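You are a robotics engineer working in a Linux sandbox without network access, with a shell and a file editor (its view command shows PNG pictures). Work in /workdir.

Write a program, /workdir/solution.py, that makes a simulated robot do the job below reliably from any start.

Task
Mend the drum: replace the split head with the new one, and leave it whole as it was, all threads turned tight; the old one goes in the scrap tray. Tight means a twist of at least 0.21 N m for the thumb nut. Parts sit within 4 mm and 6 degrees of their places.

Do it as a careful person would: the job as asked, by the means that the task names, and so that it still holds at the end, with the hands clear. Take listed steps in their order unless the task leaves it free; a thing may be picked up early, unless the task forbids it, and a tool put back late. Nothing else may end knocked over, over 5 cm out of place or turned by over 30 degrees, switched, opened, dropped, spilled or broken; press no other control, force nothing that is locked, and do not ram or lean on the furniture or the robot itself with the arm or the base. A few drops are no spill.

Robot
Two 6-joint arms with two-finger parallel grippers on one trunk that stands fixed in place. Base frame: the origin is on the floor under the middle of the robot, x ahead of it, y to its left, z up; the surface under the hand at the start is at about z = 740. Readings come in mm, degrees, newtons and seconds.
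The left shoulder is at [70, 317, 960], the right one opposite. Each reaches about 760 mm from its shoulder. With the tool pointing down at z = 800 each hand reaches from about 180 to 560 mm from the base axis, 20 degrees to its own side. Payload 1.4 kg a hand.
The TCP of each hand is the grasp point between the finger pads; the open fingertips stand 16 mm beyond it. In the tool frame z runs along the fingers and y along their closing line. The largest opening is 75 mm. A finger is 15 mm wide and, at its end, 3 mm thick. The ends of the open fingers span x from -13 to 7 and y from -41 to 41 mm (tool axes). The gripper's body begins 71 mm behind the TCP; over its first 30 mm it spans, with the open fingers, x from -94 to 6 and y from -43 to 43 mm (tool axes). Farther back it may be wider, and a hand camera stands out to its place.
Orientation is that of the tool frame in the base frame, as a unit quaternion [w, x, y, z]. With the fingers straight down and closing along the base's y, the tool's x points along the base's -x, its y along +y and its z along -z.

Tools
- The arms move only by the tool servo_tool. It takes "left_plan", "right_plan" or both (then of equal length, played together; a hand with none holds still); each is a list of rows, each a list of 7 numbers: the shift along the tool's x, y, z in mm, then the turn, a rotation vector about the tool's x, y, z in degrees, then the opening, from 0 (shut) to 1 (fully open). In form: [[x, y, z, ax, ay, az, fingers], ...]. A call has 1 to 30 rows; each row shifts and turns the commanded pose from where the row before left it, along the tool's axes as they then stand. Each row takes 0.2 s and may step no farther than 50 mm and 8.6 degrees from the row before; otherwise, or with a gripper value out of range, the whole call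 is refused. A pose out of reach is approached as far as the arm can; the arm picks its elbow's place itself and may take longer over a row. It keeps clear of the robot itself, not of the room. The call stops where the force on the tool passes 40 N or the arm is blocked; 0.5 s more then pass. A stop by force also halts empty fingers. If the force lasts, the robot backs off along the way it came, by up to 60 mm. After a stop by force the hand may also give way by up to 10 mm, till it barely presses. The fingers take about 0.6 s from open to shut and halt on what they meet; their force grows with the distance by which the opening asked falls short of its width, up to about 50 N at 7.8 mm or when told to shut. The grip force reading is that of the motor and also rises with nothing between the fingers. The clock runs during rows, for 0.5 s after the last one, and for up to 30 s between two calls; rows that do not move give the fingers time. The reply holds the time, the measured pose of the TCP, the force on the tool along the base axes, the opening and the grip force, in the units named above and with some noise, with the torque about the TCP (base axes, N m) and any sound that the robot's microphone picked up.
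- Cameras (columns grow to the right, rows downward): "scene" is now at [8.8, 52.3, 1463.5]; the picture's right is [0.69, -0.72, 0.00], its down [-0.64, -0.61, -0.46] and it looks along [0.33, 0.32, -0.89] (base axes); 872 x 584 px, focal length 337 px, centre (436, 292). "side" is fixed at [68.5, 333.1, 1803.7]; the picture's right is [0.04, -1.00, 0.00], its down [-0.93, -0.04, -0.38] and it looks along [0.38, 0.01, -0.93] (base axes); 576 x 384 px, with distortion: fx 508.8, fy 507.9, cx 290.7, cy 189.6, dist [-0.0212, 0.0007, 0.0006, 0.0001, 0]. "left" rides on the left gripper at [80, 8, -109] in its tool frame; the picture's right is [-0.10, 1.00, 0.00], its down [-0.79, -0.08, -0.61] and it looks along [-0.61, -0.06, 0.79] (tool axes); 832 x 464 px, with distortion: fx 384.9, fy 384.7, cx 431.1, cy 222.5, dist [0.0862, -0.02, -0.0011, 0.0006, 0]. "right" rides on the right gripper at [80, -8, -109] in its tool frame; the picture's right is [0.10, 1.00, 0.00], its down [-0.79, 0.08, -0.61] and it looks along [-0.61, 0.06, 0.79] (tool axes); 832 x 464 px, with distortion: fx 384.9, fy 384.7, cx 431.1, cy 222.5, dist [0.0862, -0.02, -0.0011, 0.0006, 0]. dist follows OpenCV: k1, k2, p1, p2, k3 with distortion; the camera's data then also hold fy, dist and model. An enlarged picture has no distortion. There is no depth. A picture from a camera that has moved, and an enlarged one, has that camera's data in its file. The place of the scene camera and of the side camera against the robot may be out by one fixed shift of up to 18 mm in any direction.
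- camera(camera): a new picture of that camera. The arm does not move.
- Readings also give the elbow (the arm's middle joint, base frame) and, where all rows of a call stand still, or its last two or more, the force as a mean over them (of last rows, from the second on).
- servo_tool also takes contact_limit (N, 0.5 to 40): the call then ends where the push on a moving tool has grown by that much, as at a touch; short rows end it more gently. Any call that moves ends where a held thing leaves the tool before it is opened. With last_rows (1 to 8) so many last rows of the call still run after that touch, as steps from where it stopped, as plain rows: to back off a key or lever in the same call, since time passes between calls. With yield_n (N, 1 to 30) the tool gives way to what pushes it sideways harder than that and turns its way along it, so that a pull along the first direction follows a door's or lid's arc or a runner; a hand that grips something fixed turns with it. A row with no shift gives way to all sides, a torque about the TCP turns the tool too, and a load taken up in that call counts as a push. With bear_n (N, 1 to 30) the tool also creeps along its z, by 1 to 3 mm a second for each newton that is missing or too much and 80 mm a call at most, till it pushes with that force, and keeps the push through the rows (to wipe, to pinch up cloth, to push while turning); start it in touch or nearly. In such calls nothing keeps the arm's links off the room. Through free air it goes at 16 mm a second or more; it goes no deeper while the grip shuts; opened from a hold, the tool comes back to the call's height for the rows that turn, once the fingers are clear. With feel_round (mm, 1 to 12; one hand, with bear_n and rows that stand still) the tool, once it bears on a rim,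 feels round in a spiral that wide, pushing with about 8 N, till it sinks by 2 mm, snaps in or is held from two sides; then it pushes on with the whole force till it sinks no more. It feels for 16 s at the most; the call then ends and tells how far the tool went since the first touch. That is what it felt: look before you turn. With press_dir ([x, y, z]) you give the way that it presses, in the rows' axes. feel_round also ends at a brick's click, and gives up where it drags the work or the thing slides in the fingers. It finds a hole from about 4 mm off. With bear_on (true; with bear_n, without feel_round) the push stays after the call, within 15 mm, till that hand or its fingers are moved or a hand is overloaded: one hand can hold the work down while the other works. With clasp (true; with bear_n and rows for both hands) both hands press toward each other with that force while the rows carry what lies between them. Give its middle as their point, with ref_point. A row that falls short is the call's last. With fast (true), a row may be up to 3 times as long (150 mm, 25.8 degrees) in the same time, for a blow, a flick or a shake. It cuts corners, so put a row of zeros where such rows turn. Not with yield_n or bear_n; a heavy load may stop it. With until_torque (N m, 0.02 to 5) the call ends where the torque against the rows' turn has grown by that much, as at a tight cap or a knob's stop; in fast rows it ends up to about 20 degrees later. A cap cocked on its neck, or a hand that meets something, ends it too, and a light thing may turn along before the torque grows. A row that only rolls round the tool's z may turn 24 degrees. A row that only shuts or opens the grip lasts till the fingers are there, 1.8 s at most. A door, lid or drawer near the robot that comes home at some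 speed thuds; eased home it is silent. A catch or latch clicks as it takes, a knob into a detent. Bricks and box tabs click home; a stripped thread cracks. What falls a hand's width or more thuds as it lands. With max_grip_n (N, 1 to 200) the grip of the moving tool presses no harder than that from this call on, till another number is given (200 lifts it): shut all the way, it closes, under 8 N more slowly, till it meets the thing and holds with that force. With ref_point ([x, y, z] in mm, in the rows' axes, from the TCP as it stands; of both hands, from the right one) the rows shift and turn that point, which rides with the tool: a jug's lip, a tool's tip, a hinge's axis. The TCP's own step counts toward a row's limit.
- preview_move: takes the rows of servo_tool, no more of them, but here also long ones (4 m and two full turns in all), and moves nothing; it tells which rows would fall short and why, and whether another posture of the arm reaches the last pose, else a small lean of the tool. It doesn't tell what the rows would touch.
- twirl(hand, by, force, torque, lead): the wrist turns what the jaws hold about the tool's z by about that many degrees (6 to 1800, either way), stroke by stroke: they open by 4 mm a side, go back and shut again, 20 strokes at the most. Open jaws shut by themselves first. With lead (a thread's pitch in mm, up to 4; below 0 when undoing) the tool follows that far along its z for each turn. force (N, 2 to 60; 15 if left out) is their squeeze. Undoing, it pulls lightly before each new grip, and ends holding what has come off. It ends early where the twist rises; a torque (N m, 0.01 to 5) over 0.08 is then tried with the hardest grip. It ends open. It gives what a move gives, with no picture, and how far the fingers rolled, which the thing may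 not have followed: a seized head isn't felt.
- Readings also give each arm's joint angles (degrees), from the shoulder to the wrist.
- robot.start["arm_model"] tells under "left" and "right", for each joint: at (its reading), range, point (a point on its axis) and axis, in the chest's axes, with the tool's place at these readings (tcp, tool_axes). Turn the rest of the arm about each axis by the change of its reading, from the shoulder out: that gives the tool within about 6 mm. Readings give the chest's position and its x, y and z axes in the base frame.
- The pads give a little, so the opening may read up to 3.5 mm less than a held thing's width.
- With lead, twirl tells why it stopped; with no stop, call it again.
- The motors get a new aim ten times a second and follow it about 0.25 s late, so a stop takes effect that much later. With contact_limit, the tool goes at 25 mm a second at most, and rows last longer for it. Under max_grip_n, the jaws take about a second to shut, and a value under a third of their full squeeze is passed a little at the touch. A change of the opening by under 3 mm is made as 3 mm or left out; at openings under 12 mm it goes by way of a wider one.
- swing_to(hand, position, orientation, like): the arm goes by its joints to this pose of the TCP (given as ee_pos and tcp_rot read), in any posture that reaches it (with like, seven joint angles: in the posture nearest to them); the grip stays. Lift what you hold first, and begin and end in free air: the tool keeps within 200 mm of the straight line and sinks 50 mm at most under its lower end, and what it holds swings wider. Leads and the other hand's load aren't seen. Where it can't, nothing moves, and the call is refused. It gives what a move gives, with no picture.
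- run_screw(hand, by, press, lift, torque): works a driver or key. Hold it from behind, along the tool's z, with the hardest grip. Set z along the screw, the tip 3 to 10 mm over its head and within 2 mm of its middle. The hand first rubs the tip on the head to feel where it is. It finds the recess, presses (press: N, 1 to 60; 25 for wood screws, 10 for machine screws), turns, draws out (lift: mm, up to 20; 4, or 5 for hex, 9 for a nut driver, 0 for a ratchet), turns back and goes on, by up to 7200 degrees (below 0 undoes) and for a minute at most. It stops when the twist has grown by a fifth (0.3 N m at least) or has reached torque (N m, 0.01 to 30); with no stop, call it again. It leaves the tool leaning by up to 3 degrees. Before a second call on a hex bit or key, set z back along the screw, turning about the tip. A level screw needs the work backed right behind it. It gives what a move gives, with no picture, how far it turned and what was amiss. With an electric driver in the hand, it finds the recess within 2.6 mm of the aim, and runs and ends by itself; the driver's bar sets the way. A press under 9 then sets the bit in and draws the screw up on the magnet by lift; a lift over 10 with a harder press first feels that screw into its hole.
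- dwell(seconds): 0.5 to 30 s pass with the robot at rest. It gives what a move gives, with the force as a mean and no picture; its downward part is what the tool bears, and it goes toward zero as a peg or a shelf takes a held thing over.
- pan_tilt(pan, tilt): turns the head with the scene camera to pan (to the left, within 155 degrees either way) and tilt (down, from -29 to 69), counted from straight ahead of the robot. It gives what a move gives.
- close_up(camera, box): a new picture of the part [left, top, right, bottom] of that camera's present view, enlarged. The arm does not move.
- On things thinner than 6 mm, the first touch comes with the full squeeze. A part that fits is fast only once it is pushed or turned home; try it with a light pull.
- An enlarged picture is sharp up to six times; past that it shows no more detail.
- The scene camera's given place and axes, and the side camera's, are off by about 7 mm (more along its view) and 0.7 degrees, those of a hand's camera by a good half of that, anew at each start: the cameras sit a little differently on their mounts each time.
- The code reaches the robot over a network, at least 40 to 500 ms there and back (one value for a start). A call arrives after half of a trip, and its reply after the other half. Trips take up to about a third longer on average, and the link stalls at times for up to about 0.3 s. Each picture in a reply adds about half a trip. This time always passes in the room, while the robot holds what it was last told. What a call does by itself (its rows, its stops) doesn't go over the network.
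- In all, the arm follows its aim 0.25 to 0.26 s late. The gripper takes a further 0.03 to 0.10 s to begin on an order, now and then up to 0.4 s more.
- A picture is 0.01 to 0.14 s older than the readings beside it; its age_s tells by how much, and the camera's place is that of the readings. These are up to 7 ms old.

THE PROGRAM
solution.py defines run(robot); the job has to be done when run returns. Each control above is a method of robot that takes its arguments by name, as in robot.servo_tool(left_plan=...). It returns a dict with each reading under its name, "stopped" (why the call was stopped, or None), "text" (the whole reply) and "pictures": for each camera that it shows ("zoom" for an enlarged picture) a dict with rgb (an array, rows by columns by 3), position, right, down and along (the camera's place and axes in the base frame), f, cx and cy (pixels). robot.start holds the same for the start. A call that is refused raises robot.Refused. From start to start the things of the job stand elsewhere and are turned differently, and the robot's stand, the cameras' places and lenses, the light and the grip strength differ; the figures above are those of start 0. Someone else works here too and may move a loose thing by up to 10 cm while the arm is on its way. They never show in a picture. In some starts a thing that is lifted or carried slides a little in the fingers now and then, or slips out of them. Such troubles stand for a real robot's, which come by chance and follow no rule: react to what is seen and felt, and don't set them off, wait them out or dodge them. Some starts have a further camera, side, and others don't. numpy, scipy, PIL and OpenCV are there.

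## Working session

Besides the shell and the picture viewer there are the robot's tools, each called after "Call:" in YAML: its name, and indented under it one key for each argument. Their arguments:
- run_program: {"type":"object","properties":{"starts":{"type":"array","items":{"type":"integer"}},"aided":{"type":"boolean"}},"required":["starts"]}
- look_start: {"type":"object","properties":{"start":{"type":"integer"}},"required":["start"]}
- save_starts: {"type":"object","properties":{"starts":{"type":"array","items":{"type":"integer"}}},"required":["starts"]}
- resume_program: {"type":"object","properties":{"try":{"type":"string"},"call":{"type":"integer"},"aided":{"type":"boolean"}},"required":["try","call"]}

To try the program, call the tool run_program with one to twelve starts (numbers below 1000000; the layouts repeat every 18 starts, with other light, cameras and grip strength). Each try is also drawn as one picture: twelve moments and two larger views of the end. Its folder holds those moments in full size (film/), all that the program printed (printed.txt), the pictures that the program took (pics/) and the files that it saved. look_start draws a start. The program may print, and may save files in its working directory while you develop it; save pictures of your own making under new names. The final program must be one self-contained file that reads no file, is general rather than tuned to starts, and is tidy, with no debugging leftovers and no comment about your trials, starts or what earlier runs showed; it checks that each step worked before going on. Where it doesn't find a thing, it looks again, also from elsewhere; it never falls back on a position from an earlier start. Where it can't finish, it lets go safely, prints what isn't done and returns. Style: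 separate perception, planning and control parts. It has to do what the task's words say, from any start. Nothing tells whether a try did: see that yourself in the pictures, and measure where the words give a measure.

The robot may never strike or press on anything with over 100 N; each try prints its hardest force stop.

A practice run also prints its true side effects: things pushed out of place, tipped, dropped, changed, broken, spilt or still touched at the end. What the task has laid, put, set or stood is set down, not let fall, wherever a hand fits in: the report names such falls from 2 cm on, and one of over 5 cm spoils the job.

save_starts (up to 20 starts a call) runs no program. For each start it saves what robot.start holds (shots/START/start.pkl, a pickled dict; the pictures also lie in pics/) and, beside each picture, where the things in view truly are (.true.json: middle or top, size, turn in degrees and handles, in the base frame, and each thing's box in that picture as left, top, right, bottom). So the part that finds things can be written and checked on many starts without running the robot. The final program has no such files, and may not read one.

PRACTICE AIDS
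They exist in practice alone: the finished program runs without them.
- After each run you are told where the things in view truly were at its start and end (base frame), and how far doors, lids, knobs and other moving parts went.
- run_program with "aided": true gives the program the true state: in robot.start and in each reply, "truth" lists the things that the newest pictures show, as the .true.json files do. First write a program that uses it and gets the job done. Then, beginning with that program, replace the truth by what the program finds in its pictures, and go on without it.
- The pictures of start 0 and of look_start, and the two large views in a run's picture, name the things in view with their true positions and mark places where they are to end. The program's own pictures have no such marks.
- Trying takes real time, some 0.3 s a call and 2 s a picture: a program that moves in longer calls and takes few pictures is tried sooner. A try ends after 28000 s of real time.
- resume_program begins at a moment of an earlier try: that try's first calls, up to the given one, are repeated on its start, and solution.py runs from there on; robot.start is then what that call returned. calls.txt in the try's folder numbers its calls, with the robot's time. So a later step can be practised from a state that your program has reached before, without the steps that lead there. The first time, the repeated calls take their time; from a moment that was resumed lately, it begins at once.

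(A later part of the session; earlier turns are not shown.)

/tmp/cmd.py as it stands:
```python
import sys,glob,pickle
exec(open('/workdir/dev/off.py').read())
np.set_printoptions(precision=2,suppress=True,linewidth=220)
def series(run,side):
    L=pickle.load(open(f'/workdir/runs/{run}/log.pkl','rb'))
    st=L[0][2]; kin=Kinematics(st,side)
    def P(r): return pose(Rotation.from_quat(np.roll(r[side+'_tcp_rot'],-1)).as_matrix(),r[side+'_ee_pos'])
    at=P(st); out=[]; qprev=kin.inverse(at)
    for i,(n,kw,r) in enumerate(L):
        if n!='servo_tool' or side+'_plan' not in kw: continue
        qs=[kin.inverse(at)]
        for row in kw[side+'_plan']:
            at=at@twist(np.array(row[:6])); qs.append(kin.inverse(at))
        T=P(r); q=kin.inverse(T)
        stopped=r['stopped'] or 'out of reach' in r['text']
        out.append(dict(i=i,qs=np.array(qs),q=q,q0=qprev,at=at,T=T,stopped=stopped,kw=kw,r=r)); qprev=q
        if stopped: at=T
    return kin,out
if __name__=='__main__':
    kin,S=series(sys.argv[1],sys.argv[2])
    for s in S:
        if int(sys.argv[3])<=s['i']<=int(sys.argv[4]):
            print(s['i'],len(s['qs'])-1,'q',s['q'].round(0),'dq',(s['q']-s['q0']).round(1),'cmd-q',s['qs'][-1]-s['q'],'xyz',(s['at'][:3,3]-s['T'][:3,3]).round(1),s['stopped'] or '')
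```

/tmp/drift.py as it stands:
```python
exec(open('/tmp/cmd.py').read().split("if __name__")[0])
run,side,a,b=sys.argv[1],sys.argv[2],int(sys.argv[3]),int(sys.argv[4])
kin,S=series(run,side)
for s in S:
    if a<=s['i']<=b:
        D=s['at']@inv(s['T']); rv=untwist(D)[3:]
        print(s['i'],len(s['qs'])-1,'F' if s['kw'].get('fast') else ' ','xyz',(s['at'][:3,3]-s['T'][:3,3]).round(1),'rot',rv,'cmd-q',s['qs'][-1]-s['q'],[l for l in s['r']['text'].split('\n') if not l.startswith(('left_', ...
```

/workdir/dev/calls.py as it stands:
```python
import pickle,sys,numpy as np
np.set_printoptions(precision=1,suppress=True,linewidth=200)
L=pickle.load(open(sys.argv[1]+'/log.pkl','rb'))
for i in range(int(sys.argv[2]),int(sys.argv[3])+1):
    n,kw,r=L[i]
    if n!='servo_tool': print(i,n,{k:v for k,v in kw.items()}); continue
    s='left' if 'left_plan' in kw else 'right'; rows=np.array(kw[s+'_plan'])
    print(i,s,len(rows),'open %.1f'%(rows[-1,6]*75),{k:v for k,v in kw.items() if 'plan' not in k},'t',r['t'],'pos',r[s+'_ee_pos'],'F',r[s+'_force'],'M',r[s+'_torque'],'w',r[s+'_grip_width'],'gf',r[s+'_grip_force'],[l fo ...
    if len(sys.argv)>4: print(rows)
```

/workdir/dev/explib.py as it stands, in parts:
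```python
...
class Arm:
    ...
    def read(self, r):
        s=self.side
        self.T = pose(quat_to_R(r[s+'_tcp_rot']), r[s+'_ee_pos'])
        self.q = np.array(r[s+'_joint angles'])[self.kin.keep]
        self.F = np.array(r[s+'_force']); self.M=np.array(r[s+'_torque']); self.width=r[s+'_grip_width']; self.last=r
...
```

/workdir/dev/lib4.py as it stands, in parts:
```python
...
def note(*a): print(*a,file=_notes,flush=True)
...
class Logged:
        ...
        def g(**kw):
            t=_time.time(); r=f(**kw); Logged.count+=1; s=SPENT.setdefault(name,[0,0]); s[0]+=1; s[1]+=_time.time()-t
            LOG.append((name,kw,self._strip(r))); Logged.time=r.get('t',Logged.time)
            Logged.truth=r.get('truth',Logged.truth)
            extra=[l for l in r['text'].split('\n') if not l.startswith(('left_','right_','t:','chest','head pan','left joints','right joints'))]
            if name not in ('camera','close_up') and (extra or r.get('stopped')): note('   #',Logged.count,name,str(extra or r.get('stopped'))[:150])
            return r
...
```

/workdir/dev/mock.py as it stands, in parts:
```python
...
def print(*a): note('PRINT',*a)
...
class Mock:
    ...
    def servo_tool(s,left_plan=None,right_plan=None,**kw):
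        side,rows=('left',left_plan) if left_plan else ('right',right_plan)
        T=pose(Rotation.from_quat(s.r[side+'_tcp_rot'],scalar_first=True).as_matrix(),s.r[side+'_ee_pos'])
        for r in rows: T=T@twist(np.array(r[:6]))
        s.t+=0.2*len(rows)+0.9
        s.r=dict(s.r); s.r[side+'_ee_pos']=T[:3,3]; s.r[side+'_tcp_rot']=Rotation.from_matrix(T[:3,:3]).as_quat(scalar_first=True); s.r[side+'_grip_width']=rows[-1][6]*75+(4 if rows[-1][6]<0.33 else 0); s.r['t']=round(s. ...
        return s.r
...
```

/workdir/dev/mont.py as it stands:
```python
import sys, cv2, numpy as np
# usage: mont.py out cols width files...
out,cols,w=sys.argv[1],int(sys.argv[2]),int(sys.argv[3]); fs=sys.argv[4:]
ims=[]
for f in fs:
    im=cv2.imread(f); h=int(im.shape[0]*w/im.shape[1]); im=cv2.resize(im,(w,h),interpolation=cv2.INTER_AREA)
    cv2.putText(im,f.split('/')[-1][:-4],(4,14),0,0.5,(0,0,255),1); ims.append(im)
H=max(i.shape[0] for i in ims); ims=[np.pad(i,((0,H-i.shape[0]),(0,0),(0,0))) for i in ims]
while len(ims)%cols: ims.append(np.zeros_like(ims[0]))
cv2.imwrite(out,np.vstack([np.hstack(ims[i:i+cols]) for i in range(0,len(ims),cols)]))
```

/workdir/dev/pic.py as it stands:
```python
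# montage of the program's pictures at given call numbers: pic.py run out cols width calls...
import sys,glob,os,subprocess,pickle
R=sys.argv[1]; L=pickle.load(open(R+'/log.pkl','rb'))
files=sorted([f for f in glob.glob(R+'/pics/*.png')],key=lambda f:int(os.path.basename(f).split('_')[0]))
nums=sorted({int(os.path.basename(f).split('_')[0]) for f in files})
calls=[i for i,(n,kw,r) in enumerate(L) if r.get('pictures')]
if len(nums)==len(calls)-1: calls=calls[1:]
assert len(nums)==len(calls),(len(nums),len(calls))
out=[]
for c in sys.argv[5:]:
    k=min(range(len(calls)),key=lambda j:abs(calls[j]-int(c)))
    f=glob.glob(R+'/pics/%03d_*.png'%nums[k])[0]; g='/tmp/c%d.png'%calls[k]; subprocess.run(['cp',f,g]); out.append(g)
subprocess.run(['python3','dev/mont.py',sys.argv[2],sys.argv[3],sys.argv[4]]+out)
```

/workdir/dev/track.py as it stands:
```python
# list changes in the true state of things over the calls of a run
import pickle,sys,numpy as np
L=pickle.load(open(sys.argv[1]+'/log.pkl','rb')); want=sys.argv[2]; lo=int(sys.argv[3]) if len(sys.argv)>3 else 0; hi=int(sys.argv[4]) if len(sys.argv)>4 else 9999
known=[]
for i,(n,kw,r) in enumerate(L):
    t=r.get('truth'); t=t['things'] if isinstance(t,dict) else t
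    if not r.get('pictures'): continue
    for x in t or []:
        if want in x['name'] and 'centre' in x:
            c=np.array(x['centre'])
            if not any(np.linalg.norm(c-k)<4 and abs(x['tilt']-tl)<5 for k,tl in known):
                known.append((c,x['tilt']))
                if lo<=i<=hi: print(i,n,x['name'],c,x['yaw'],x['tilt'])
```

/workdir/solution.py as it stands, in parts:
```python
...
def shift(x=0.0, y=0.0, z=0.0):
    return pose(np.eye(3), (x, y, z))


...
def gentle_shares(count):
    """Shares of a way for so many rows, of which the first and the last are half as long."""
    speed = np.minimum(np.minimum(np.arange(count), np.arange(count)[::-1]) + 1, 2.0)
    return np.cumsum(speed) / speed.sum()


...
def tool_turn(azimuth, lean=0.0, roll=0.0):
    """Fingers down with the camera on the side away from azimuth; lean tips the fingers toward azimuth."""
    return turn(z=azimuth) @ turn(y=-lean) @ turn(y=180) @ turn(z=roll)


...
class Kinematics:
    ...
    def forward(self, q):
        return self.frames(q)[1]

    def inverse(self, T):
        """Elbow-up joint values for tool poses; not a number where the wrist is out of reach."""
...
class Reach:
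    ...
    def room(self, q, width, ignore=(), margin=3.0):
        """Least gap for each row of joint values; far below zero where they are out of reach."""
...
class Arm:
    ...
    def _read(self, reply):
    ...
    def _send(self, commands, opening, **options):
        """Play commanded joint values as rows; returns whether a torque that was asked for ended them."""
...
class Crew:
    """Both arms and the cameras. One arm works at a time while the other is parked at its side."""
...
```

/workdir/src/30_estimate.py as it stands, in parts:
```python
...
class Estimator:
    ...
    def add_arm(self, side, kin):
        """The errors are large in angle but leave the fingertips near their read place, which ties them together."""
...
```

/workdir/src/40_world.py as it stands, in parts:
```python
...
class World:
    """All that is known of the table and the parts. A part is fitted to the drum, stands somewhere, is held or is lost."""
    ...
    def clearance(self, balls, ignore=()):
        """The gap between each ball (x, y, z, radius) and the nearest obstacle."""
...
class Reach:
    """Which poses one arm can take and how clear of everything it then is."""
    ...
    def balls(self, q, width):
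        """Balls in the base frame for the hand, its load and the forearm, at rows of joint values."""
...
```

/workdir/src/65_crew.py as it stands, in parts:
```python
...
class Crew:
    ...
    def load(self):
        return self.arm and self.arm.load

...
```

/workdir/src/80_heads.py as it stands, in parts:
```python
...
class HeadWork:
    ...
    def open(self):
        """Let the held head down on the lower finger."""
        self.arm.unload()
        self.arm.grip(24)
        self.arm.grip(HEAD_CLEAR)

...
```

```bash
cd /workdir && grep -n "PLATE" src/*.py | head; cat > /tmp/body.py <<'E'
exec(open('/tmp/cmd.py').read().split("if __name__")[0])
for run,side,calls in [('020_start5','left',(316,318,633,635,652,670))]:
    kin,S=series(run,side)
    W=World(); W.estimator.add_arm(side,kin); R=Reach(W,side,kin)
    for s in S:
        if s['i'] in calls:
            q=s['qs'][-1]; b=R.balls(q[None],55)[0]; g=W.clearance(b,['table']); k=g.argmin()
            print(s['i'],q.round(0),'gap',g[k].round(1),'ball',k-len(b),b[k].round(0),'links',g[-5:].round(0),'elbow',s['r'][side+'_elbow'],[l for l in s['r']['text'].split('\n') if 'reach' in l])
E
python3 /tmp/body.py; grep -h "out of reach" runs/0[12]*/notes.txt | cut -c1-200 | head -20; python3 - <<'E'
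import pickle
s=pickle.load(open('/workdir/shots/0/start.pkl','rb'))
print(s['arm_model']['left'])
E
```

```text
src/20_shapes.py:8:PLATE = np.array([(-60, -410, 870), (152, 410, 895.0)])  # corners of the robot's shoulder plate
src/25_scene.py:54:    corners = [(x, y, PLATE[1, 2]) for x in (20, PLATE[1, 0] + 10) for y in PLATE[:, 1]]
src/40_world.py:111:        gap = prism(np.maximum(P[..., 0] - PLATE[1, 0], np.abs(P[..., 1]) - PLATE[1, 1]), PLATE[1, 2], PLATE[0, 2]) - 8
316 [-71.  62. -38.  66.  -1.  50.] gap 0.8 ball -27 [ 161. -192.  869.    0.] links [ 48. 108.  91.  43.  22.] elbow [145.0, 63.1, 1086.1] []
318 [-71.  65. -37.  64.   1.  48.] gap -1.5 ball -26 [ 159. -196.  870.    0.] links [29. 83. 90. 41. 18.] elbow [144.0, 59.1, 1080.1] []
633 [-68.  46. -10.  43. -12.  52.] gap -10.2 ball -43 [ 150. -164.  885.    0.] links [ 59. 115.  72.  42.  39.] elbow [140.1, 112.8, 1150.0] []
635 [-68.  50.  -8.  38. -12.  51.] gap 0.3 ball -27 [ 156. -167.  863.    0.] links [40. 88. 73. 42. 36.] elbow [144.0, 107.9, 1143.9] ["left hand out of reach, approached as far as the arm can: row 3 (row 3: the arm would meet the robot's body; short by 3.0 mm and 0.0 degrees)"]
652 [-70.  52. -20.  53.  -6.  51.] gap -10.5 ball -43 [ 145. -175.  873.    0.] links [ 49. 110.  73.  35.  27.] elbow [143.1, 94.9, 1131.0] ["left hand out of reach, approached as far as the arm can: row 10 (row 10: the arm would meet the robot's body; short by 11.0 mm and 0.0 degrees)"]
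670 [-70.  52. -20.  53.  -6.  51.] gap -11.3 ball -43 [ 146. -176.  873.    0.] links [ 50. 111.  73.  35.  27.] elbow [159.8, 103.1, 1132.0] ["left hand out of reach, approached as far as the arm can: row 8 (row 8: the arm would meet the robot's body; short by 17.0 mm and 3.0 degrees)"]
   # 387 servo_tool None ["right hand out of reach, approached as far as the arm can: row 11 (row 11: the arm would meet the robot's body; short by 3.0 mm and 0.0 degrees)"]
   # 428 servo_tool ['left hand out of reach, approached as far as the arm can: row 9 (row 9: joint 4 at its end (1 is at the shoulder); short by 9.0 mm and 3.0 degrees)'
MISHAP # 428 _send < play < travel < slip_on < fit_nuts | out of reach
   # 635 servo_tool ["left hand out of reach, approached as far as the arm can: row 3 (row 3: the arm would meet the robot's body; short by 3.0 mm and 0.0 degrees)"]
MISHAP # 635 _send < play < glide < settle < pick_up < fetch < fit_nuts | out of reach
   # 652 servo_tool ["left hand out of reach, approached as far as the arm can: row 10 (row 10: the arm would meet the robot's body; short by 11.0 mm and 0.0 degrees)"]
MISHAP # 652 _send < play < travel < pick_up < fetch < fit_nuts | out of reach
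   # 670 servo_tool ["left hand out of reach, approached as far as the arm can: row 8 (row 8: the arm would meet the robot's body; short by 17.0 mm and 3.0 degrees)"]
MISHAP # 670 _send < play < travel < pick_up < fetch < fit_nuts | out of reach
{'at': [-59.01, 1.14, 0.01, 98.39, 80.38, 90.66, -58.66], 'range': [[-148.0, 173.0], [-88.0, 118.0], [0.0, 0.0], [2.0, 175.0], [-88.0, 88.0], [2.0, 178.0], [-118.0, 118.0]], 'point': [[60.0, 300.0, -40.9], [70.3, 317.1, 0.0], [70.3, 317.1, 0.0], [73.0, 321.6, 263.9], [202.5, 537.3, 282.6], [222.9, 571.3, 208.6], [202.2, 537.7, 173.3]], 'axis': [[0.0, 0.0, -1.0], [-0.8573, 0.5148, 0.0], [0.0, 0.0, 0.0], [-0.8573, 0.5148, 0.0], [-0.8573, 0.5148, 0.0], [0.5148, 0.8573, 0.0016], [0.009, -0.0072, 0.9999]], 'slides': [False, False, False, False, False, False, False], 'tcp': [157.1, 538.3, 42.7], 'tool_axes': [[-0.9999, -0.0062, 0.009], [-0.0061, 1.0, 0.0073], [-0.009, 0.0072, -0.9999]]}
```

View /workdir/runs/020_start5/film/07_733s.png

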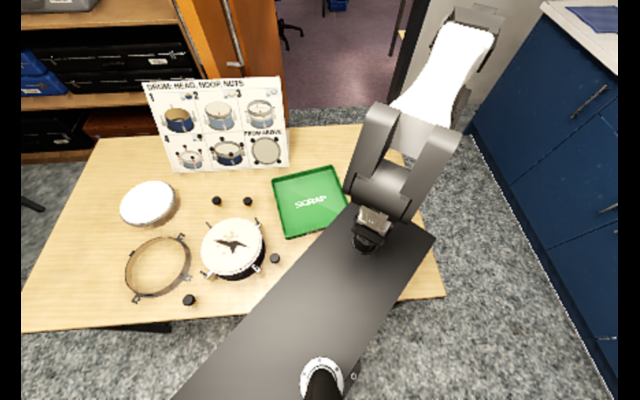

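```bash
cd /workdir && sed -n 693,770p runs/020_start5/notes.txt | cut -c1-190 | grep -v "core\|route"; python3 dev/track.py runs/020_start5 "drum shell" 630 870 2>&1 | tail -20
```

```text
MISHAP # 652 _send < play < travel < pick_up < fetch < fit_nuts | out of reach
 look drum s 0.4 # 659 sup 0.41 n 957 sur 3 d [-2.2 -1.7  0.2 -0.3] est [360.2 -67. ] 7.9 
 look tray s 0.4 # 661 sup 0.56 n 281 sur 2 d [-0.1  0.  -0.4 -0. ] est [ 301.  -354.3] 57.0 true [295, -348, 755] -123 0
 look first nut s 0.4 # 663 sup 0.77 n 106 sur 0 d [ 0. -0.  0.  0.] est [ 532.5 -140.6] 23.9 true [524, -137, 758] -138 0
 look fourth nut s 0.4 # 664 sup 0.75 n 101 sur 0 d [ 0.  -0.1 -0.  -0. ] est [ 452.7 -205.6] -116.4 true [444, -203, 758] 171 0
 look third nut s 0.4 # 666 sup 0.78 n 73 sur 0 d [ 0.1 -0.1 -0.   0. ] est [ 247.6 -130. ] 112.6 true [238, -126, 758] 129 0
 look old head s 0.4 # 668 sup 0.60 n 361 sur 2 d [ 0.   0.   0.6 -0. ] est [ 310.9 -380.5] 0.0 true [303, -377, 752] -121 0
PICK third nut left -116 8 32.7 tilt 0
   # 670 servo_tool ["left hand out of reach, approached as far as the arm can: row 8 (row 8: the arm would meet the robot's body; short by 17.0 mm and 3.0 degrees)"]
MISHAP # 670 _send < play < travel < pick_up < fetch < fit_nuts | out of reach
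 look drum s 0.4 # 677 sup 0.04 n 966 sur 25 d [12.7  3.3  0.6 -0.9] est [359.8 -67.4] 7.8 
 look drum s 6 # 677 sup 0.05 n 931 sur 60 d [50.7 -1.6  0.4  2.6] est [359.8 -67.4] 7.8 
 look drum s 40 # 677 sup 0.33 n 711 sur 11 d [-92.5 -82.7  -0.1 -15.3] est [359.8 -67.4] 7.8 
 look tray s 0.4 # 679 sup 0.10 n 218 sur 0 d [ 0.   0.2 -0.2  0. ] est [ 301.  -354.3] 57.0 true [266, -398, 755] -109 0
 look tray s 6 # 679 sup 0.19 n 246 sur 55 d [-42.1 -11.9   0.2   6.2] est [ 301.  -354.3] 57.0 true [266, -398, 755] -109 0
 look tray s 40 # 679 sup 0.49 n 229 sur 3 d [-54.9  -2.4  -0.1  13.4] est [ 301.  -354.3] 57.0 true [266, -398, 755] -109 0
 look first nut s 0.4 # 681 sup 0.78 n 106 sur 0 d [ 0. -0.  0.  0.] est [ 532.5 -140.5] 23.9 true [524, -137, 758] -138 0
 look fourth nut s 0.4 # 682 sup 0.79 n 101 sur 0 d [-0.  0. -0. -0.] est [ 452.7 -205.6] -116.4 true [444, -203, 758] 171 0
 look third nut s 0.4 # 684 sup 0.00 n 0 sur 0 d [0. 0. 0. 0.] est [ 247.7 -129.9] 112.6 true [297, -64, 831] -126 0
 look third nut s 6 # 684 sup 0.00 n 0 sur 0 d [0. 0. 0. 0.] est [ 247.7 -129.9] 112.6 true [297, -64, 831] -126 0
 look old head s 0.4 # 686 sup 0.09 n 361 sur 0 d [-0.3 -0.2 -0.1  0. ] est [ 310.9 -380.4] 0.0 true [283, -414, 752] -110 0
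 look old head s 6 # 686 sup 0.12 n 361 sur 30 d [-11.6 -30.8   0.2  -0. ] est [ 310.9 -380.4] 0.0 true [283, -414, 752] -110 0
PICK first nut right 19 16 32.7 tilt 0
 look first nut r 0.4 # 688 sup 0.68 n 109 sur 5 d [2.  0.7 1.2 0.1] est [ 532.5 -140.6] 23.9 true [524, -137, 758] -138 0
   settle miss [-1.35  0.02  0.56] lead [0 0 0]
 held first nut # 692 sup 0.73 n 82 moved [ 0.4 -0.  -1.2  0.7 -0.5 -0. ] tilt 0.5 w 27.9 est [ 530.3 -140.3  789.5] true [522, -137, 788] -138 1
 look drum r 0.4 # 694 sup 0.54 n 175 sur 2 d [ 0.8 -1.2  0.1 -0.7] est [ 280.8 -162.1] -7.7 true [270, -159, 783] -151 0
 look drum r 0.4 # 696 sup 0.55 n 182 sur 2 d [ 1.  -1.2  0.  -1. ] est [ 280.8 -162.2] -7.7 true [270, -159, 783] -151 0
 held first nut # 697 sup 0.74 n 82 moved [ 0.2  0.  -0.4 -0.1 -0.   0. ] tilt 0.1 w 27.9 est [ 379.1 -174.8  868.9] true [367, -170, 869] -155 0
   tip 697 sup 0.34 n 105 [-2.5  -9.62 -0.05]
INSERT 0 [0. 0. 0.] landing [-1.12  0.57 -7.47] miss [ -0.64   0.48 -14.16] F [0.4 0.6 4.1]
 held first nut # 700 sup 0.46 n 82 moved [ 0.  -0.  -0.   0.2 -0.1 -0. ] tilt 0.3 w 27.9 est [ 378.3 -175.7  830.5] true [367, -170, 830] -155 1
NUT 0 right 0 -84 126 t 1329.8
 look drum r 0.4 # 704 sup 0.36 n 452 sur 1 d [-0.4 -0.9  0.4  0.4] est [ 280.9 -162.4] -7.9 true [270, -159, 783] -151 0
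 look drum r 0.4 # 706 sup 0.30 n 375 sur 1 d [-0.3 -0.9  0.3  0.7] est [ 280.8 -163. ] -7.6 true [270, -159, 783] -151 0
 look drum r 6 # 706 sup 0.37 n 386 sur 4 d [-0.  -1.3 -0.5 -8.8] est [ 280.8 -163. ] -7.6 true [270, -159, 783] -151 0
 look drum r 0.4 # 708 sup 0.43 n 678 sur 4 d [ 0.4  1.2 -0.3  0.2] est [ 281.  -164.7] -16.0 true [270, -159, 783] -151 0
   settle miss [-0.84 -0.61  1.98] lead [0. 0. 0.]
   stroke -209.7 -> 5.92  homing [4.87 7.57] end miss [8.9  6.29 4.56] w 24.0 Mz 0.06 F [ 3.1  1.1 -0.6]
MISHAP # 710 stroke < run_down < fit_nuts | the first nut is not between the fingers
 look drum s 0.4 # 716 sup 0.42 n 970 sur 7 d [-2.3  0.9 -0.9  0.2] est [ 281.5 -163.8] -16.1 
 look tray s 0.4 # 718 sup 0.49 n 219 sur 0 d [ 0.  0.  0. -0.] est [ 273.3 -401.5] 70.4 true [266, -398, 755] -109 0
 look fourth nut s 0.4 # 720 sup 0.84 n 75 sur 0 d [ 0.2  0.3  0.1 -0. ] est [ 452.9 -205.5] -116.4 true [444, -203, 758] 171 0
 look third nut s 0.4 # 722 sup 0.00 n 0 sur 0 d [0. 0. 0. 0.] est [ 247.9 -129.8] 112.6 true [297, -64, 831] -126 0
 look third nut s 6 # 722 sup 0.00 n 0 sur 0 d [0. 0. 0. 0.] est [ 247.9 -129.8] 112.6 true [297, -64, 831] -126 0
 look old head s 0.4 # 724 sup 0.10 n 361 sur 0 d [-0.2 -0.  -0.1  0. ] est [ 311.1 -380.3] 0.0 true [283, -414, 752] -110 0
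 look old head s 6 # 724 sup 0.12 n 361 sur 30 d [-10.  -31.6   0.2  -0. ] est [ 311.1 -380.3] 0.0 true [283, -414, 752] -110 0
 look drum s 0.4 # 726 sup 0.41 n 972 sur 5 d [-0.4  0.8 -0.8  0.2] est [ 279.8 -163.2] -16.1 
 fitted first nut 726 sup 0.45 n 72 [18.7  11.2  14.94  0.18  5.03 -0.  ]
NUT 0 right 0 -86 124 t 1354.1
 look drum r 0.4 # 728 sup 0.39 n 423 sur 1 d [0.2 0.5 0.3 0.2] est [ 279.8 -163.2] -16.1 true [270, -159, 783] -151 0
 look drum r 0.4 # 730 sup 0.38 n 404 sur 1 d [ 0.8 -0.9 -0.3 -0.3] est [ 279.8 -163.2] -16.1 true [270, -159, 783] -151 0
 look drum r 0.4 # 732 sup 0.44 n 721 sur 5 d [ 1.2  1.4 -0.4  0.5] est [ 279.9 -163.7] -16.3 true [270, -159, 783] -151 0
   settle miss [-0.82 -1.7   0.66] lead [0. 0. 0.]
   stroke -209.8 -> 5.33  homing [4.92 7.54] end miss [8.64 7.06 3.68] w 24.0 Mz 0.09 F [5.5 0.4 0.2]
MISHAP # 734 stroke < run_down < fit_nuts | the first nut is not between the fingers
 look drum s 0.4 # 739 sup 0.42 n 964 sur 6 d [-1.   0.8 -0.8  0.5] est [ 280.4 -163.3] -16.3 
688 camera small drum shell [ 270. -159.  783.] -151.0 0
```

```bash
cd /workdir && python3 dev/calls.py runs/020_start5 669 676 | cut -c1-300;  python3 /tmp/drift.py 020_start5 left 669 676 | cut -c1-130; python3 - <<'E'
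import pickle
L=pickle.load(open('/workdir/runs/020_start5/log.pkl','rb'))
for i in (652,653,654,655,656,669,670,671,672,673,674,675): print(i,L[i][0],L[i][2].get('left_joint angles'),L[i][2].get('stopped'))
E
```

```text
669 left 30 open 55.0 {} t 1277.7 pos [381.6, 22.2, 854.1] F [-5.4, 4.1, -0.6] M [0.12, -0.01, 0.07] w 55.2 gf 0.0 []
670 left 13 open 55.0 {} t 1279.9 pos [305.5, -101.8, 843.0] F [13.8, 10.6, 4.9] M [-0.06, 0.0, 0.51] w 56.1 gf 5.4 []
671 left 1 open 55.0 {} t 1280.7 pos [305.7, -101.9, 842.8] F [17.6, 2.4, 7.5] M [0.02, 0.09, 0.52] w 56.1 gf 4.9 []
672 left 1 open 72.1 {} t 1281.7 pos [301.1, -103.8, 841.1] F [13.4, 4.4, 6.4] M [-0.04, -0.28, 0.49] w 72.6 gf 4.7 []
673 left 6 open 72.1 {} t 1283.5 pos [300.6, -115.6, 853.7] F [14.4, 3.2, -4.4] M [0.1, -0.07, 0.43] w 72.9 gf 5.8 []
674 left 30 open 72.1 {} t 1290.1 pos [234.1, 508.2, 977.7] F [1.0, 1.0, 1.0] M [0.0, -0.04, -0.1] w 72.0 gf 0.1 []
675 left 4 open 72.1 {} t 1291.5 pos [173.0, 514.1, 996.7] F [1.7, 2.6, 1.5] M [0.0, -0.03, -0.07] w 72.0 gf 0.2 []
676 pan_tilt {'pan': -10.604034443409585, 'tilt': 64.92811739181388}
669 30   xyz [21.2 17.3 54.9] rot [ 1.88 -7.86  2.38] cmd-q [ 1.06 -5.95 -2.7   3.72  6.57 -0.6 ] ["left joints allow a turn about
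670 13   xyz [-72.8 -27.3 -44. ] rot [-1.15  7.41 -8.75] cmd-q [-6.96  2.76  4.48 -5.3  -7.4   1.03] ["left hand out of reach, app
671 1   xyz [ 1.6 -0.8  1.1] rot [-0.7  -0.16 -0.13] cmd-q [ 0.18 -0.49  0.62 -0.84 -0.21  0.29] ["left joints allow a turn about 
672 1   xyz [6.2 1.1 2.8] rot [-0.77  0.14  0.68] cmd-q [ 0.89 -0.28 -0.21 -0.15 -0.49  0.16] ["left joints allow a turn about the
673 6   xyz [-6.   9.3 32.1] rot [ 0.95 -0.86  1.58] cmd-q [-0.6  -3.22 -1.5   5.35  1.53 -1.95] ["left joints allow a turn about 
674 30   xyz [-58.9  12.8  61.1] rot [  4.63 -14.42   9.71] cmd-q [ 17.46 -15.12  -0.22   2.17 -10.03   5.46] ["left joints allow 
675 4   xyz [-60.1   1.5  44.7] rot [  4.33 -14.22   9.53] cmd-q [ 21.91 -12.41  -0.71   1.78 -13.92   8.86] ["left joints allow a
652 servo_tool [68.0, 49.6, 0.0, 64.4, 62.3, 90.4, -50.0] None
653 servo_tool [68.2, 49.2, 0.0, 65.4, 61.4, 91.0, -50.0] None
654 servo_tool [68.6, 49.2, 0.0, 65.5, 62.5, 90.7, -49.5] None
655 servo_tool [68.6, 48.9, 0.0, 65.3, 63.0, 90.5, -49.6] None
656 servo_tool [-50.5, -5.3, 0.0, 106.9, 65.2, 97.4, -1.1] None
669 servo_tool [40.3, 41.8, 0.0, 75.2, 58.9, 78.9, -40.4] None
670 servo_tool [63.1, 49.5, 0.0, 65.1, 58.4, 91.3, -49.5] None
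671 servo_tool [63.6, 49.4, 0.0, 65.5, 57.9, 92.7, -49.1] None
672 servo_tool [64.3, 49.3, 0.0, 66.1, 57.4, 93.0, -49.2] None
673 servo_tool [64.9, 47.8, 0.0, 66.1, 56.0, 92.7, -50.6] None
674 servo_tool [-43.2, 2.6, 0.0, 102.3, 68.1, 101.4, 0.7] None
675 servo_tool [-53.6, -6.8, 0.0, 107.1, 69.6, 104.9, 9.2] None
```

```bash
cd /workdir && python3 /tmp/drift.py 020_start5 left 630 670 | cut -c1-110;  python3 dev/calls.py runs/020_start5 633 640 | cut -c1-200;  python3 dev/calls.py runs/020_start5 651 657 | cut -c1-200;
```

```text
630 9 F xyz [-1.  -2.1 -8.6] rot [ 1.37 -1.18 -1.12] cmd-q [-1.1   0.86  0.55 -1.33  1.8  -0.01] ["left joints
631 6 F xyz [-1.9 -4.   0.8] rot [ 0.56 -2.03 -0.05] cmd-q [-1.28 -0.85  1.01 -1.28  1.84 -1.18] ["left joints
633 22   xyz [ -4.5   0.9 -21.2] rot [ 1.94 -0.81 -0.52] cmd-q [-1.04  2.59  0.35 -1.52  1.57 -0.23] ["left jo
635 5   xyz [ -7.8   0.9 -30.2] rot [ 2.37 -0.98 -0.29] cmd-q [-1.54  3.74  0.48 -2.62  2.02 -0.91] ["left han
636 1   xyz [ 1.1 -2.   1.8] rot [-0.69 -1.17  0.09] cmd-q [-0.27 -0.66  0.85 -1.32  0.87 -0.19] ["left joints
637 1   xyz [ 1.4 -1.9  2.7] rot [-0.64 -1.02  0.07] cmd-q [-0.18 -0.65  0.59 -0.96  0.72 -0.1 ] ["left joints
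638 6   xyz [ 6.4 -3.4 16.4] rot [-1.94 -1.84  0.12] cmd-q [ 0.23 -2.31  0.29 -0.44  0.84  0.29] ["left joints
639 30   xyz [-5.6  1.8 -5.5] rot [-1.27 -0.8   0.89] cmd-q [ 2.09 -0.41  1.53 -0.75 -1.78  0.63] ["left joint
640 7   xyz [-5.6 -1.3 -9.5] rot [-1.68 -1.1   0.81] cmd-q [ 2.63  0.01  1.96 -0.71 -2.1   1.11] ["left joints
651 30   xyz [ 1.2 -4.7  5.5] rot [-1.24 -1.11 -0.46] cmd-q [-0.29 -0.94  0.26 -0.95 -0.28  0.14] ["left joint
652 13   xyz [-32.  -18.5 -46.5] rot [-3.51  5.62 -3.26] cmd-q [-2.19  2.64  5.31 -9.19 -6.56  0.58] ["left ha
653 1   xyz [ 1.  -1.3 -0.2] rot [-0.11 -0.8   0.03] cmd-q [-0.2  -0.    0.14 -0.53  0.72 -0.17] ["left joints
654 1   xyz [ 7.2 -4.3  0.3] rot [-1.19 -1.45  0.02] cmd-q [ 0.3  -0.08  0.13 -1.69  0.89  0.33] ["left joints
655 7   xyz [-4.1 -4.8 40. ] rot [-1.61 -2.01 -0.35] cmd-q [-1.15 -3.23 -3.35  4.37  1.36 -0.71] ["left joints
656 30   xyz [-30.5   4.2  47.7] rot [ 2.06 -7.44  4.48] cmd-q [ 9.63 -6.8  -4.93  5.53 -6.2   3.54] ["left jo
657 4   xyz [-29.5  -0.1  39.7] rot [ 1.88 -7.69  3.86] cmd-q [12.35 -4.68 -5.6   5.21 -8.91  5.95] ["left joi
669 30   xyz [21.2 17.3 54.9] rot [ 1.88 -7.86  2.38] cmd-q [ 1.06 -5.95 -2.7   3.72  6.57 -0.6 ] ["left joint
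670 13   xyz [-72.8 -27.3 -44. ] rot [-1.15  7.41 -8.75] cmd-q [-6.96  2.76  4.48 -5.3  -7.4   1.03] ["left ha
633 left 22 open 55.0 {} t 1216.2 pos [236.0, -128.7, 820.8] F [0.4, 0.2, 1.7] M [0.04, 0.01, 0.02] w 54.9 gf 0.0 []
634 camera {'camera': 'left'}
635 left 5 open 55.0 {} t 1217.6 pos [238.7, -128.5, 799.8] F [0.9, -2.1, 0.3] M [0.05, 0.01, -0.01] w 54.9 gf 0.1 []
636 left 1 open 55.0 {} t 1218.4 pos [238.1, -127.8, 798.3] F [-0.6, 3.0, 1.8] M [0.01, 0.0, -0.06] w 54.9 gf 0.0 []
637 left 1 open 70.9 {} t 1219.4 pos [237.8, -127.9, 797.4] F [0.9, -0.8, 1.0] M [0.03, 0.05, -0.03] w 70.8 gf 0.1 []
638 left 6 open 70.9 {} t 1221.2 pos [241.2, -114.5, 820.0] F [0.0, -2.1, -1.7] M [-0.06, 0.04, 0.03] w 70.8 gf 0.1 []
639 left 30 open 70.9 {} t 1227.9 pos [246.8, 501.2, 1034.2] F [2.1, 2.0, 3.4] M [0.02, -0.02, -0.04] w 70.8 gf 0.1 []
640 left 7 open 70.9 {} t 1229.9 pos [119.0, 517.8, 1051.0] F [2.1, 0.9, 2.1] M [0.03, -0.01, -0.06] w 70.8 gf 0.1 []
651 left 30 open 55.0 {} t 1245.7 pos [401.2, 43.6, 903.5] F [-6.6, 5.8, -2.7] M [0.01, -0.07, 0.04] w 54.9 gf 0.1 []
652 left 13 open 55.0 {} t 1248.3 pos [263.6, -110.0, 844.7] F [6.9, -1.3, 12.0] M [-0.08, -0.19, 0.16] w 55.2 gf 1.2 []
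653 left 1 open 55.0 {} t 1249.1 pos [263.6, -109.9, 844.4] F [6.4, 0.3, 11.6] M [-0.08, -0.2, 0.18] w 55.2 gf 0.7 []
654 left 1 open 71.2 {} t 1250.1 pos [257.4, -106.9, 843.9] F [2.7, 4.5, 10.4] M [-0.1, -0.38, 0.15] w 71.1 gf 0.0 []
655 left 7 open 71.2 {} t 1252.1 pos [256.4, -106.4, 846.8] F [5.9, 3.4, -2.0] M [0.0, -0.15, 0.23] w 71.4 gf 2.4 []
656 left 30 open 71.2 {} t 1258.8 pos [207.8, 514.2, 990.0] F [2.8, 1.4, 2.1] M [0.01, -0.01, -0.07] w 71.1 gf 0.1 []
657 left 4 open 71.2 {} t 1260.3 pos [143.0, 516.0, 1000.3] F [3.4, 2.7, 3.6] M [-0.02, 0.04, -0.02] w 71.1 gf 0.0 []
```

```bash
cd /workdir && cat build.sh && cat > dev/t_swing.py <<'E'

def main(robot):
    crew=Crew(robot); arm=crew.arms['left']; kin=arm.kin
    def sync(q):
        T=kin.forward(q); t0=arm.reply['t']
        try: r=robot.swing_to(hand='left',position=T[:3,3].tolist(),orientation=np.roll(Rotation.from_matrix(T[:3,:3]).as_quat(),1).tolist(),like=arm.reply['left_joint angles'])
        except robot.Refused as e: note('refused',e); return
        arm._read(r); arm.command=q.copy(); note('sync dt %.1f'%(r['t']-t0),'cmd-q',arm.command-arm.q,r['stopped'],r['text'][-200:].split('\n')[-1])
    def go(q):
        arm.friction*=0
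        n=int(np.abs(q-arm.command).max()/6)+3
        arm._send(list(arm.command+np.outer(gentle_shares(n),q-arm.command))+[q]*3,75); note('   go',q,'cmd-q',arm.command-arm.q)
    A=np.array([-20,20,0,60,0,0.]); B=np.array([60,-10,10,72,10,40.]); C=np.array([-50,45,-30,60,-20,-60.])
    for q in (A,B,C,A): go(q)
    sync(arm.command)
    for q in (B,C,A): go(q)
    robot.servo_tool(left_plan=[[3,2,-4,2,-2,3,1]]); note('offset')
    for q in (B,C,A): go(q)
    sync(arm.command)
    for q in (B,C,A): go(q)
    sync(arm.q); sync(arm.q); sync(arm.q)
    for k in range(30):
        arm._send(list(A+np.outer(gentle_shares(10),[13,0,0,0,0,100]))+[A+[13,0,0,0,0,100]],40,fast=True)
        arm._send(list(A+np.outer(1-gentle_shares(10),[13,0,0,0,0,100]))+[A],40,fast=True)
    note('after strokes')
    for q in (B,C,A): go(q)
    sync(arm.command)
    for q in (B,C,A): go(q)
    sync(C); sync(B); sync(A)
    # near the plate
    for z in (900,860,830,810):
        q=kin.inverse(shift(250,-130,z)@tool_turn(-116,16)); note('body gap',arm.reach.room(q[None],55)); sync(q)
E
bash build.sh dev/lib4.py dev/t_swing.py; tail -c 300 solution.py
```

```text
#!/bin/bash
# usage: build.sh [dev files...]
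cd /workdir; cat src/*.py "$@" > solution.py; python3 -c "import ast;ast.parse(open('solution.py').read())"
   note('after strokes')
    for q in (B,C,A): go(q)
    sync(arm.command)
    for q in (B,C,A): go(q)
    sync(C); sync(B); sync(A)
    # near the plate
    for z in (900,860,830,810):
        q=kin.inverse(shift(250,-130,z)@tool_turn(-116,16)); note('body gap',arm.reach.room(q[None],55)); sync(q)
```

Call:
run_program:
  starts: [0]
  aided: true

```text
start 0: the program crashed; ended at 14 s after 3 calls; force stops 0; side effects: none; picture: runs/021_start0/film.png
truly, at the start (base frame, mm): new head middle [545.0, 660.0, 779.0], turned -63.0 degrees; drum hoop middle [390.0, 350.0, 821.0], turned -90.0 degrees; thumb nut middle [460.0, 280.0, 831.0], turned -90.0 degrees; thumb nut middle [460.0, 420.0, 831.0], turned -90.0 degrees; thumb nut middle [320.0, 420.0, 831.0], turned -90.0 degrees; thumb nut middle [320.0, 280.0, 831.0], turned -90.0 degrees; split head middle [390.0, 350.0, 809.0], turned -90.0 degrees; scrap tray top [451.0, 56.0, 744.0], turned -92.0 degrees; scrap tray middle [451.0, 56.0, 755.0], turned -92.0 degrees; small drum shell middle [390.0, 350.0, 783.0], turned -90.0 degrees
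truly, at the end (base frame, mm): new head middle [545.0, 660.0, 779.0], turned -63.0 degrees; drum hoop middle [390.0, 350.0, 821.0], turned -90.0 degrees; thumb nut middle [460.0, 280.0, 831.0], turned -90.0 degrees; thumb nut middle [460.0, 420.0, 831.0], turned -90.0 degrees; thumb nut middle [320.0, 420.0, 831.0], turned -90.0 degrees; thumb nut middle [320.0, 280.0, 831.0], turned -90.0 degrees; split head middle [390.0, 350.0, 809.0], turned -90.0 degrees; scrap tray top [451.0, 56.0, 744.0], turned -92.0 degrees; scrap tray middle [451.0, 56.0, 755.0], turned -92.0 degrees; small drum shell middle [390.0, 350.0, 783.0], turned -90.0 degrees; leaflet middle [759.0, 233.0, 873.0], turned -92.0 degrees
Traceback (most recent call last):
  File "solution.py", line 3051, in run
    try: main(robot)
         ~~~~^^^^^^^
  File "solution.py", line 3069, in main
    for q in (A,B,C,A): go(q)
                        ~~^^^
  File "solution.py", line 3067, in go
    arm._send(list(arm.command+np.outer(gentle_shares(n),q-arm.command))+[q]*3,75); note('   go',q,'cmd-q',arm.command-arm.q)
    ~~~~~~~~~^^^^^^^^^^^^^^^^^^^^^^^^^^^^^^^^^^^^^^^^^^^^^^^^^^^^^^^^^^^^^^^^^^^^^
  File "solution.py", line 1848, in _send
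    raise Mishap(stopped)
<run_path>.Mishap: out of reach
```

```bash
cd /workdir && cat runs/021_start0/notes.txt | cut -c1-250 | head -8; sed -i 's/B=np.array(\[60,-10,10,72,10,40.\]); C=np.array(\[-50,45,-30,60,-20,-60.\])/B=np.array([60,-10,10,72,10,40.]); C=np.array([-45,35,-25,60,-15,-40.])/' dev/t_swing.py
```

```text
   go [-20.  20.   0.  60.   0.   0.] cmd-q [-0.07  0.62 -1.01 -0.03  0.2  -0.29]
   go [ 60. -10.  10.  72.  10.  40.] cmd-q [ 0.44 -0.72  0.42  0.6   0.24  0.54]
   # 3 servo_tool ['left hand out of reach, approached as far as the arm can: row 20 (row 20: the arm would meet the other arm; short by 16.0 mm and 1.0 degrees)']
Traceback (most recent call last):
  File "solution.py", line 3051, in run
    try: main(robot)
         ~~~~^^^^^^^
  File "solution.py", line 3069, in main
```

```bash
cd /workdir && sed -i "s/^    def sync(q):/    crew.park(crew.arms['right']); crew.park(arm)\n    def sync(q):/" dev/t_swing.py && bash build.sh dev/lib4.py dev/t_swing.py
```

```text
(no output)
```

Call:
run_program:
  starts: [0]
  aided: true

```text
start 0: the program ran to its end; ended at 278 s after 97 calls; force stops 0; side effects: none; picture: runs/022_start0/film.png
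truly, at the start (base frame, mm): new head middle [545.0, 660.0, 779.0], turned -63.0 degrees; drum hoop middle [390.0, 350.0, 821.0], turned -90.0 degrees; thumb nut middle [460.0, 280.0, 831.0], turned -90.0 degrees; thumb nut middle [460.0, 420.0, 831.0], turned -90.0 degrees; thumb nut middle [320.0, 420.0, 831.0], turned -90.0 degrees; thumb nut middle [320.0, 280.0, 831.0], turned -90.0 degrees; split head middle [390.0, 350.0, 809.0], turned -90.0 degrees; scrap tray top [451.0, 56.0, 744.0], turned -92.0 degrees; scrap tray middle [451.0, 56.0, 755.0], turned -92.0 degrees; small drum shell middle [390.0, 350.0, 783.0], turned -90.0 degrees
truly, at the end (base frame, mm): new head middle [545.0, 660.0, 779.0], turned -63.0 degrees; drum hoop middle [390.0, 350.0, 821.0], turned -90.0 degrees; thumb nut middle [460.0, 280.0, 831.0], turned -90.0 degrees; thumb nut middle [460.0, 420.0, 831.0], turned -90.0 degrees; thumb nut middle [320.0, 420.0, 831.0], turned -90.0 degrees; thumb nut middle [320.0, 280.0, 831.0], turned -90.0 degrees; split head middle [390.0, 350.0, 809.0], turned -90.0 degrees; scrap tray top [451.0, 56.0, 744.0], turned -92.0 degrees; scrap tray middle [451.0, 56.0, 755.0], turned -92.0 degrees
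```

```bash
cd /workdir && cat runs/022_start0/notes.txt | cut -c1-200 | grep -v "swing_to \["; grep "swing_to \[" runs/022_start0/notes.txt | head -3
```

```text
   route 0 0.0
   route 0 0.0
   route 0 0.0
   route 0 0.0
   go [-20.  20.   0.  60.   0.   0.] cmd-q [-0.08  0.96 -1.28  0.17  0.38 -0.17]
   go [ 60. -10.  10.  72.  10.  40.] cmd-q [-0.04 -0.22  0.03  0.71  0.39  0.18]
   go [-45.  35. -25.  60. -15. -40.] cmd-q [-0.04  0.92 -0.67 -0.53 -0.73 -0.17]
   go [-20.  20.   0.  60.   0.   0.] cmd-q [ 0.14 -1.    0.97  0.13  0.4   0.29]
sync dt 0.8 cmd-q [ 0.19 -1.02  0.95  0.03  0.3   0.33] None head pan, tilt: [43.7, 62.6]
   go [ 60. -10.  10.  72.  10.  40.] cmd-q [ 0.45 -0.29  0.17  0.7   0.21  0.3 ]
   go [-45.  35. -25.  60. -15. -40.] cmd-q [-0.26  0.68 -1.14  0.3  -0.32 -0.31]
   go [-20.  20.   0.  60.   0.   0.] cmd-q [ 0.19 -0.44 -0.17  0.66  0.16  0.32]
offset
   go [ 60. -10.  10.  72.  10.  40.] cmd-q [-0.42 -6.05  1.87  3.7   3.68 -2.63]
   go [-45.  35. -25.  60. -15. -40.] cmd-q [ 0.46  6.89 -8.24  2.96  0.97 -2.68]
   go [-20.  20.   0.  60.   0.   0.] cmd-q [-0.81  1.87 -1.88  2.29  2.49 -3.52]
sync dt 0.9 cmd-q [-0.42  0.47 -0.55  0.15  0.39 -0.39] None head pan, tilt: [43.7, 62.6]
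   go [ 60. -10.  10.  72.  10.  40.] cmd-q [ 0.3  -0.05  0.28  0.4   0.47  0.41]
   go [-45.  35. -25.  60. -15. -40.] cmd-q [-0.19  1.03 -1.52  0.   -0.53 -0.31]
   go [-20.  20.   0.  60.   0.   0.] cmd-q [ 0.15 -0.91  0.62  0.37  0.27  0.4 ]
sync dt 0.8 cmd-q [ 0.02 -0.02  0.05 -0.01  0.11  0.03] None head pan, tilt: [43.7, 62.6]
sync dt 0.8 cmd-q [ 0.08  0.08 -0.08  0.01 -0.01  0.08] None head pan, tilt: [43.7, 62.6]
sync dt 1.0 cmd-q [ 0.03 -0.02  0.02 -0.01 -0.    0.03] None head pan, tilt: [43.7, 62.6]
after strokes
   go [ 60. -10.  10.  72.  10.  40.] cmd-q [ 0.74  0.56 -0.57  0.36 -0.09  0.79]
   go [-45.  35. -25.  60. -15. -40.] cmd-q [ 0.47  0.05 -0.23 -0.31 -0.43  0.37]
   go [-20.  20.   0.  60.   0.   0.] cmd-q [ 0.89 -0.64  0.23  0.39  0.17  1.12]
sync dt 0.8 cmd-q [ 0.28 -0.51  0.11  0.43  0.03  0.51] None head pan, tilt: [43.7, 62.6]
   go [ 60. -10.  10.  72.  10.  40.] cmd-q [ 0.46 -0.4   0.32  0.4   0.12  0.29]
   go [-45.  35. -25.  60. -15. -40.] cmd-q [-0.07  0.88 -1.14 -0.09 -0.47 -0.17]
   go [-20.  20.   0.  60.   0.   0.] cmd-q [ 0.39 -1.07  0.93  0.22  0.25  0.4 ]
sync dt 1.0 cmd-q [ 0.19  0.93 -1.2   0.5  -0.52 -0.43] None head pan, tilt: [43.7, 62.5]
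sync dt 2.0 cmd-q [ 1.07 -0.61  0.29  0.8   0.06  0.65] None head pan, tilt: [43.7, 62.6]
sync dt 1.7 cmd-q [-0.67  0.84 -0.87 -0.22 -0.11 -0.44] None head pan, tilt: [43.7, 62.6]
body gap [48.62]
sync dt 1.4 cmd-q [ 0.23  0.93 -1.18  1.02 -0.16  0.37] None head pan, tilt: [43.7, 62.5]
body gap [34.74]
sync dt 0.9 cmd-q [ 0.2   0.63  0.66 -0.38 -0.2   0.61] None head pan, tilt: [43.7, 62.6]
body gap [21.12]
sync dt 0.8 cmd-q [ 0.24  0.53  0.71 -0.67 -0.13  0.52] None head pan, tilt: [43.7, 62.6]
body gap [12.68]
sync dt 0.9 cmd-q [ 0.14  0.78  0.36 -0.47 -0.13  0.43] None head pan, tilt: [43.7, 62.6]
END t 278.1 real 254 cpu 1 {'servo_tool': (84, 242), 'swing_to': (13, 12)}
```

```bash
cd /workdir && python3 dev/calls.py runs/020_start2 1048 1064 | cut -c1-230; python3 /tmp/drift.py 020_start2 right 1048 1064 | cut -c1-110; grep -n "NUT 2" runs/020_start2/notes.txt; python3 dev/pic.py runs/020_start2 view/a.png 2 760 1057 1062 1083 1085
```

```text
1048 close_up {'camera': 'scene', 'box': [374, 223, 493, 341]}
1049 right 9 open 24.0 {'fast': False, 'until_torque': 0.25} t 1950.8 pos [478.0, -17.1, 854.1] F [-7.0, -4.4, 1.3] M [0.05, -0.1, 0.05] w 27.7 gf 33.9 []
1050 close_up {'camera': 'scene', 'box': [374, 222, 493, 341]}
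1051 right 12 open 42.0 {'fast': True} t 1955.1 pos [478.3, -19.0, 865.3] F [-7.0, -4.4, -0.4] M [-0.01, -0.06, -0.05] w 41.8 gf 0.1 []
1052 camera {'camera': 'right'}
1053 right 4 open 42.0 {} t 1957.2 pos [479.5, -19.9, 850.0] F [5.2, 3.7, 1.1] M [-0.07, 0.01, -0.04] w 41.8 gf 0.2 []
1054 right 14 open 24.0 {'fast': False, 'until_torque': 0.25} t 1961.6 pos [478.1, -20.5, 849.7] F [2.4, 3.0, 0.5] M [-0.04, -0.38, 0.1] w 27.9 gf 34.8 []
1055 close_up {'camera': 'scene', 'box': [374, 223, 493, 341]}
1056 right 12 open 24.0 {'fast': False, 'until_torque': 0.25} t 1965.7 pos [477.9, -18.4, 849.1] F [-1.5, -0.1, 0.4] M [-0.13, -0.06, 0.07] w 27.9 gf 34.5 []
1057 close_up {'camera': 'scene', 'box': [375, 222, 493, 341]}
1058 right 9 open 24.0 {'fast': False, 'until_torque': 0.25} t 1968.2 pos [476.1, -16.5, 849.2] F [4.8, 4.4, 2.5] M [-0.19, -0.23, -0.35] w 27.9 gf 34.8 ['stopped in row 5 (right hand): the torque grew by the amount asked; the com
1059 close_up {'camera': 'scene', 'box': [375, 222, 493, 341]}
1060 right 4 open 24.0 {'fast': False} t 1970.6 pos [476.2, -16.8, 848.7] F [-5.5, -5.6, 0.5] M [0.13, 0.06, 0.59] w 27.9 gf 35.0 []
1061 right 6 open 42.0 {'fast': True} t 1973.0 pos [470.2, -19.6, 854.2] F [-8.8, -6.4, -7.4] M [-0.17, -0.02, -0.06] w 42.0 gf 1.1 []
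1062 camera {'camera': 'right'}
1063 right 30 open 42.0 {} t 1980.7 pos [155.6, -536.4, 1022.3] F [2.3, -3.5, -8.3] M [-0.45, 1.19, -0.09] w 42.0 gf 1.0 []
1064 right 3 open 42.0 {} t 1981.9 pos [111.1, -524.5, 1019.9] F [2.3, -3.3, -9.8] M [-0.34, 1.23, -0.1] w 42.0 gf 0.8 []
1049 9   xyz [ 3.7 -5.1 -5.6] rot [-0.35  0.04 -1.05] cmd-q [-0.62  0.52  0.27 -0.48 -0.31  0.41] ["right join
1051 12 F xyz [ 1.1 -1.3 -3.4] rot [0.38 0.81 0.4 ] cmd-q [-0.45  1.21 -1.5   1.04  0.8  -0.85] ["right joints
1053 4   xyz [ 2.5 -0.9  6.9] rot [ 0.89 -0.64 -0.09] cmd-q [-0.37 -1.09  0.53 -0.38  0.44 -0.27] ["right join
1054 14   xyz [ 5.2 -5.1  4.6] rot [ 0.26 -0.71 -1.04] cmd-q [-0.75 -0.66  0.22 -0.34 -0.23  0.24] ["right joi
1056 12   xyz [ 1.5 -4.1 -5. ] rot [-0.42  0.56 -0.77] cmd-q [-0.47  0.76 -0.32  0.28 -0.12  0.29] ["right joi
1058 9   xyz [ 6.1 -6.  -5.3] rot [ -1.31   1.2  -30.55] cmd-q [-0.75  4.5  -7.55  9.96 -4.55 29.9 ] ["right j
1060 4   xyz [ 1.9 -1.6 -3.6] rot [-0.42  0.17 -5.19] cmd-q [-0.18  0.96 -1.05  1.18 -1.15  4.93] ["right join
1061 6 F xyz [ 6.7  6.1 19.9] rot [ 2.2  -1.92 -0.61] cmd-q [-0.1  -1.25 -2.01  0.53  0.67  0.65] ["right join
1063 30   xyz [ 9.5  6.1 24.1] rot [-3.35 -8.3  -0.7 ] cmd-q [-1.63 -5.13 -0.75 -0.61  6.13  0.93] ["right joi
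1064 3   xyz [ 7.8  4.6 22. ] rot [-4.25 -7.22 -0.83] cmd-q [-2.21 -4.89 -1.   -0.15  5.93  0.51] ["right join
335:NUT 2 right 24 -54 111 t 625.4
957:NUT 2 left 16 -138 57 t 1687.3
977:NUT 2 left 16 -138 57 t 1765.9
1009:NUT 2 right 24 -45 115 t 1737.2
1054:NUT 2 right 16 -40 110 t 1925.0
```

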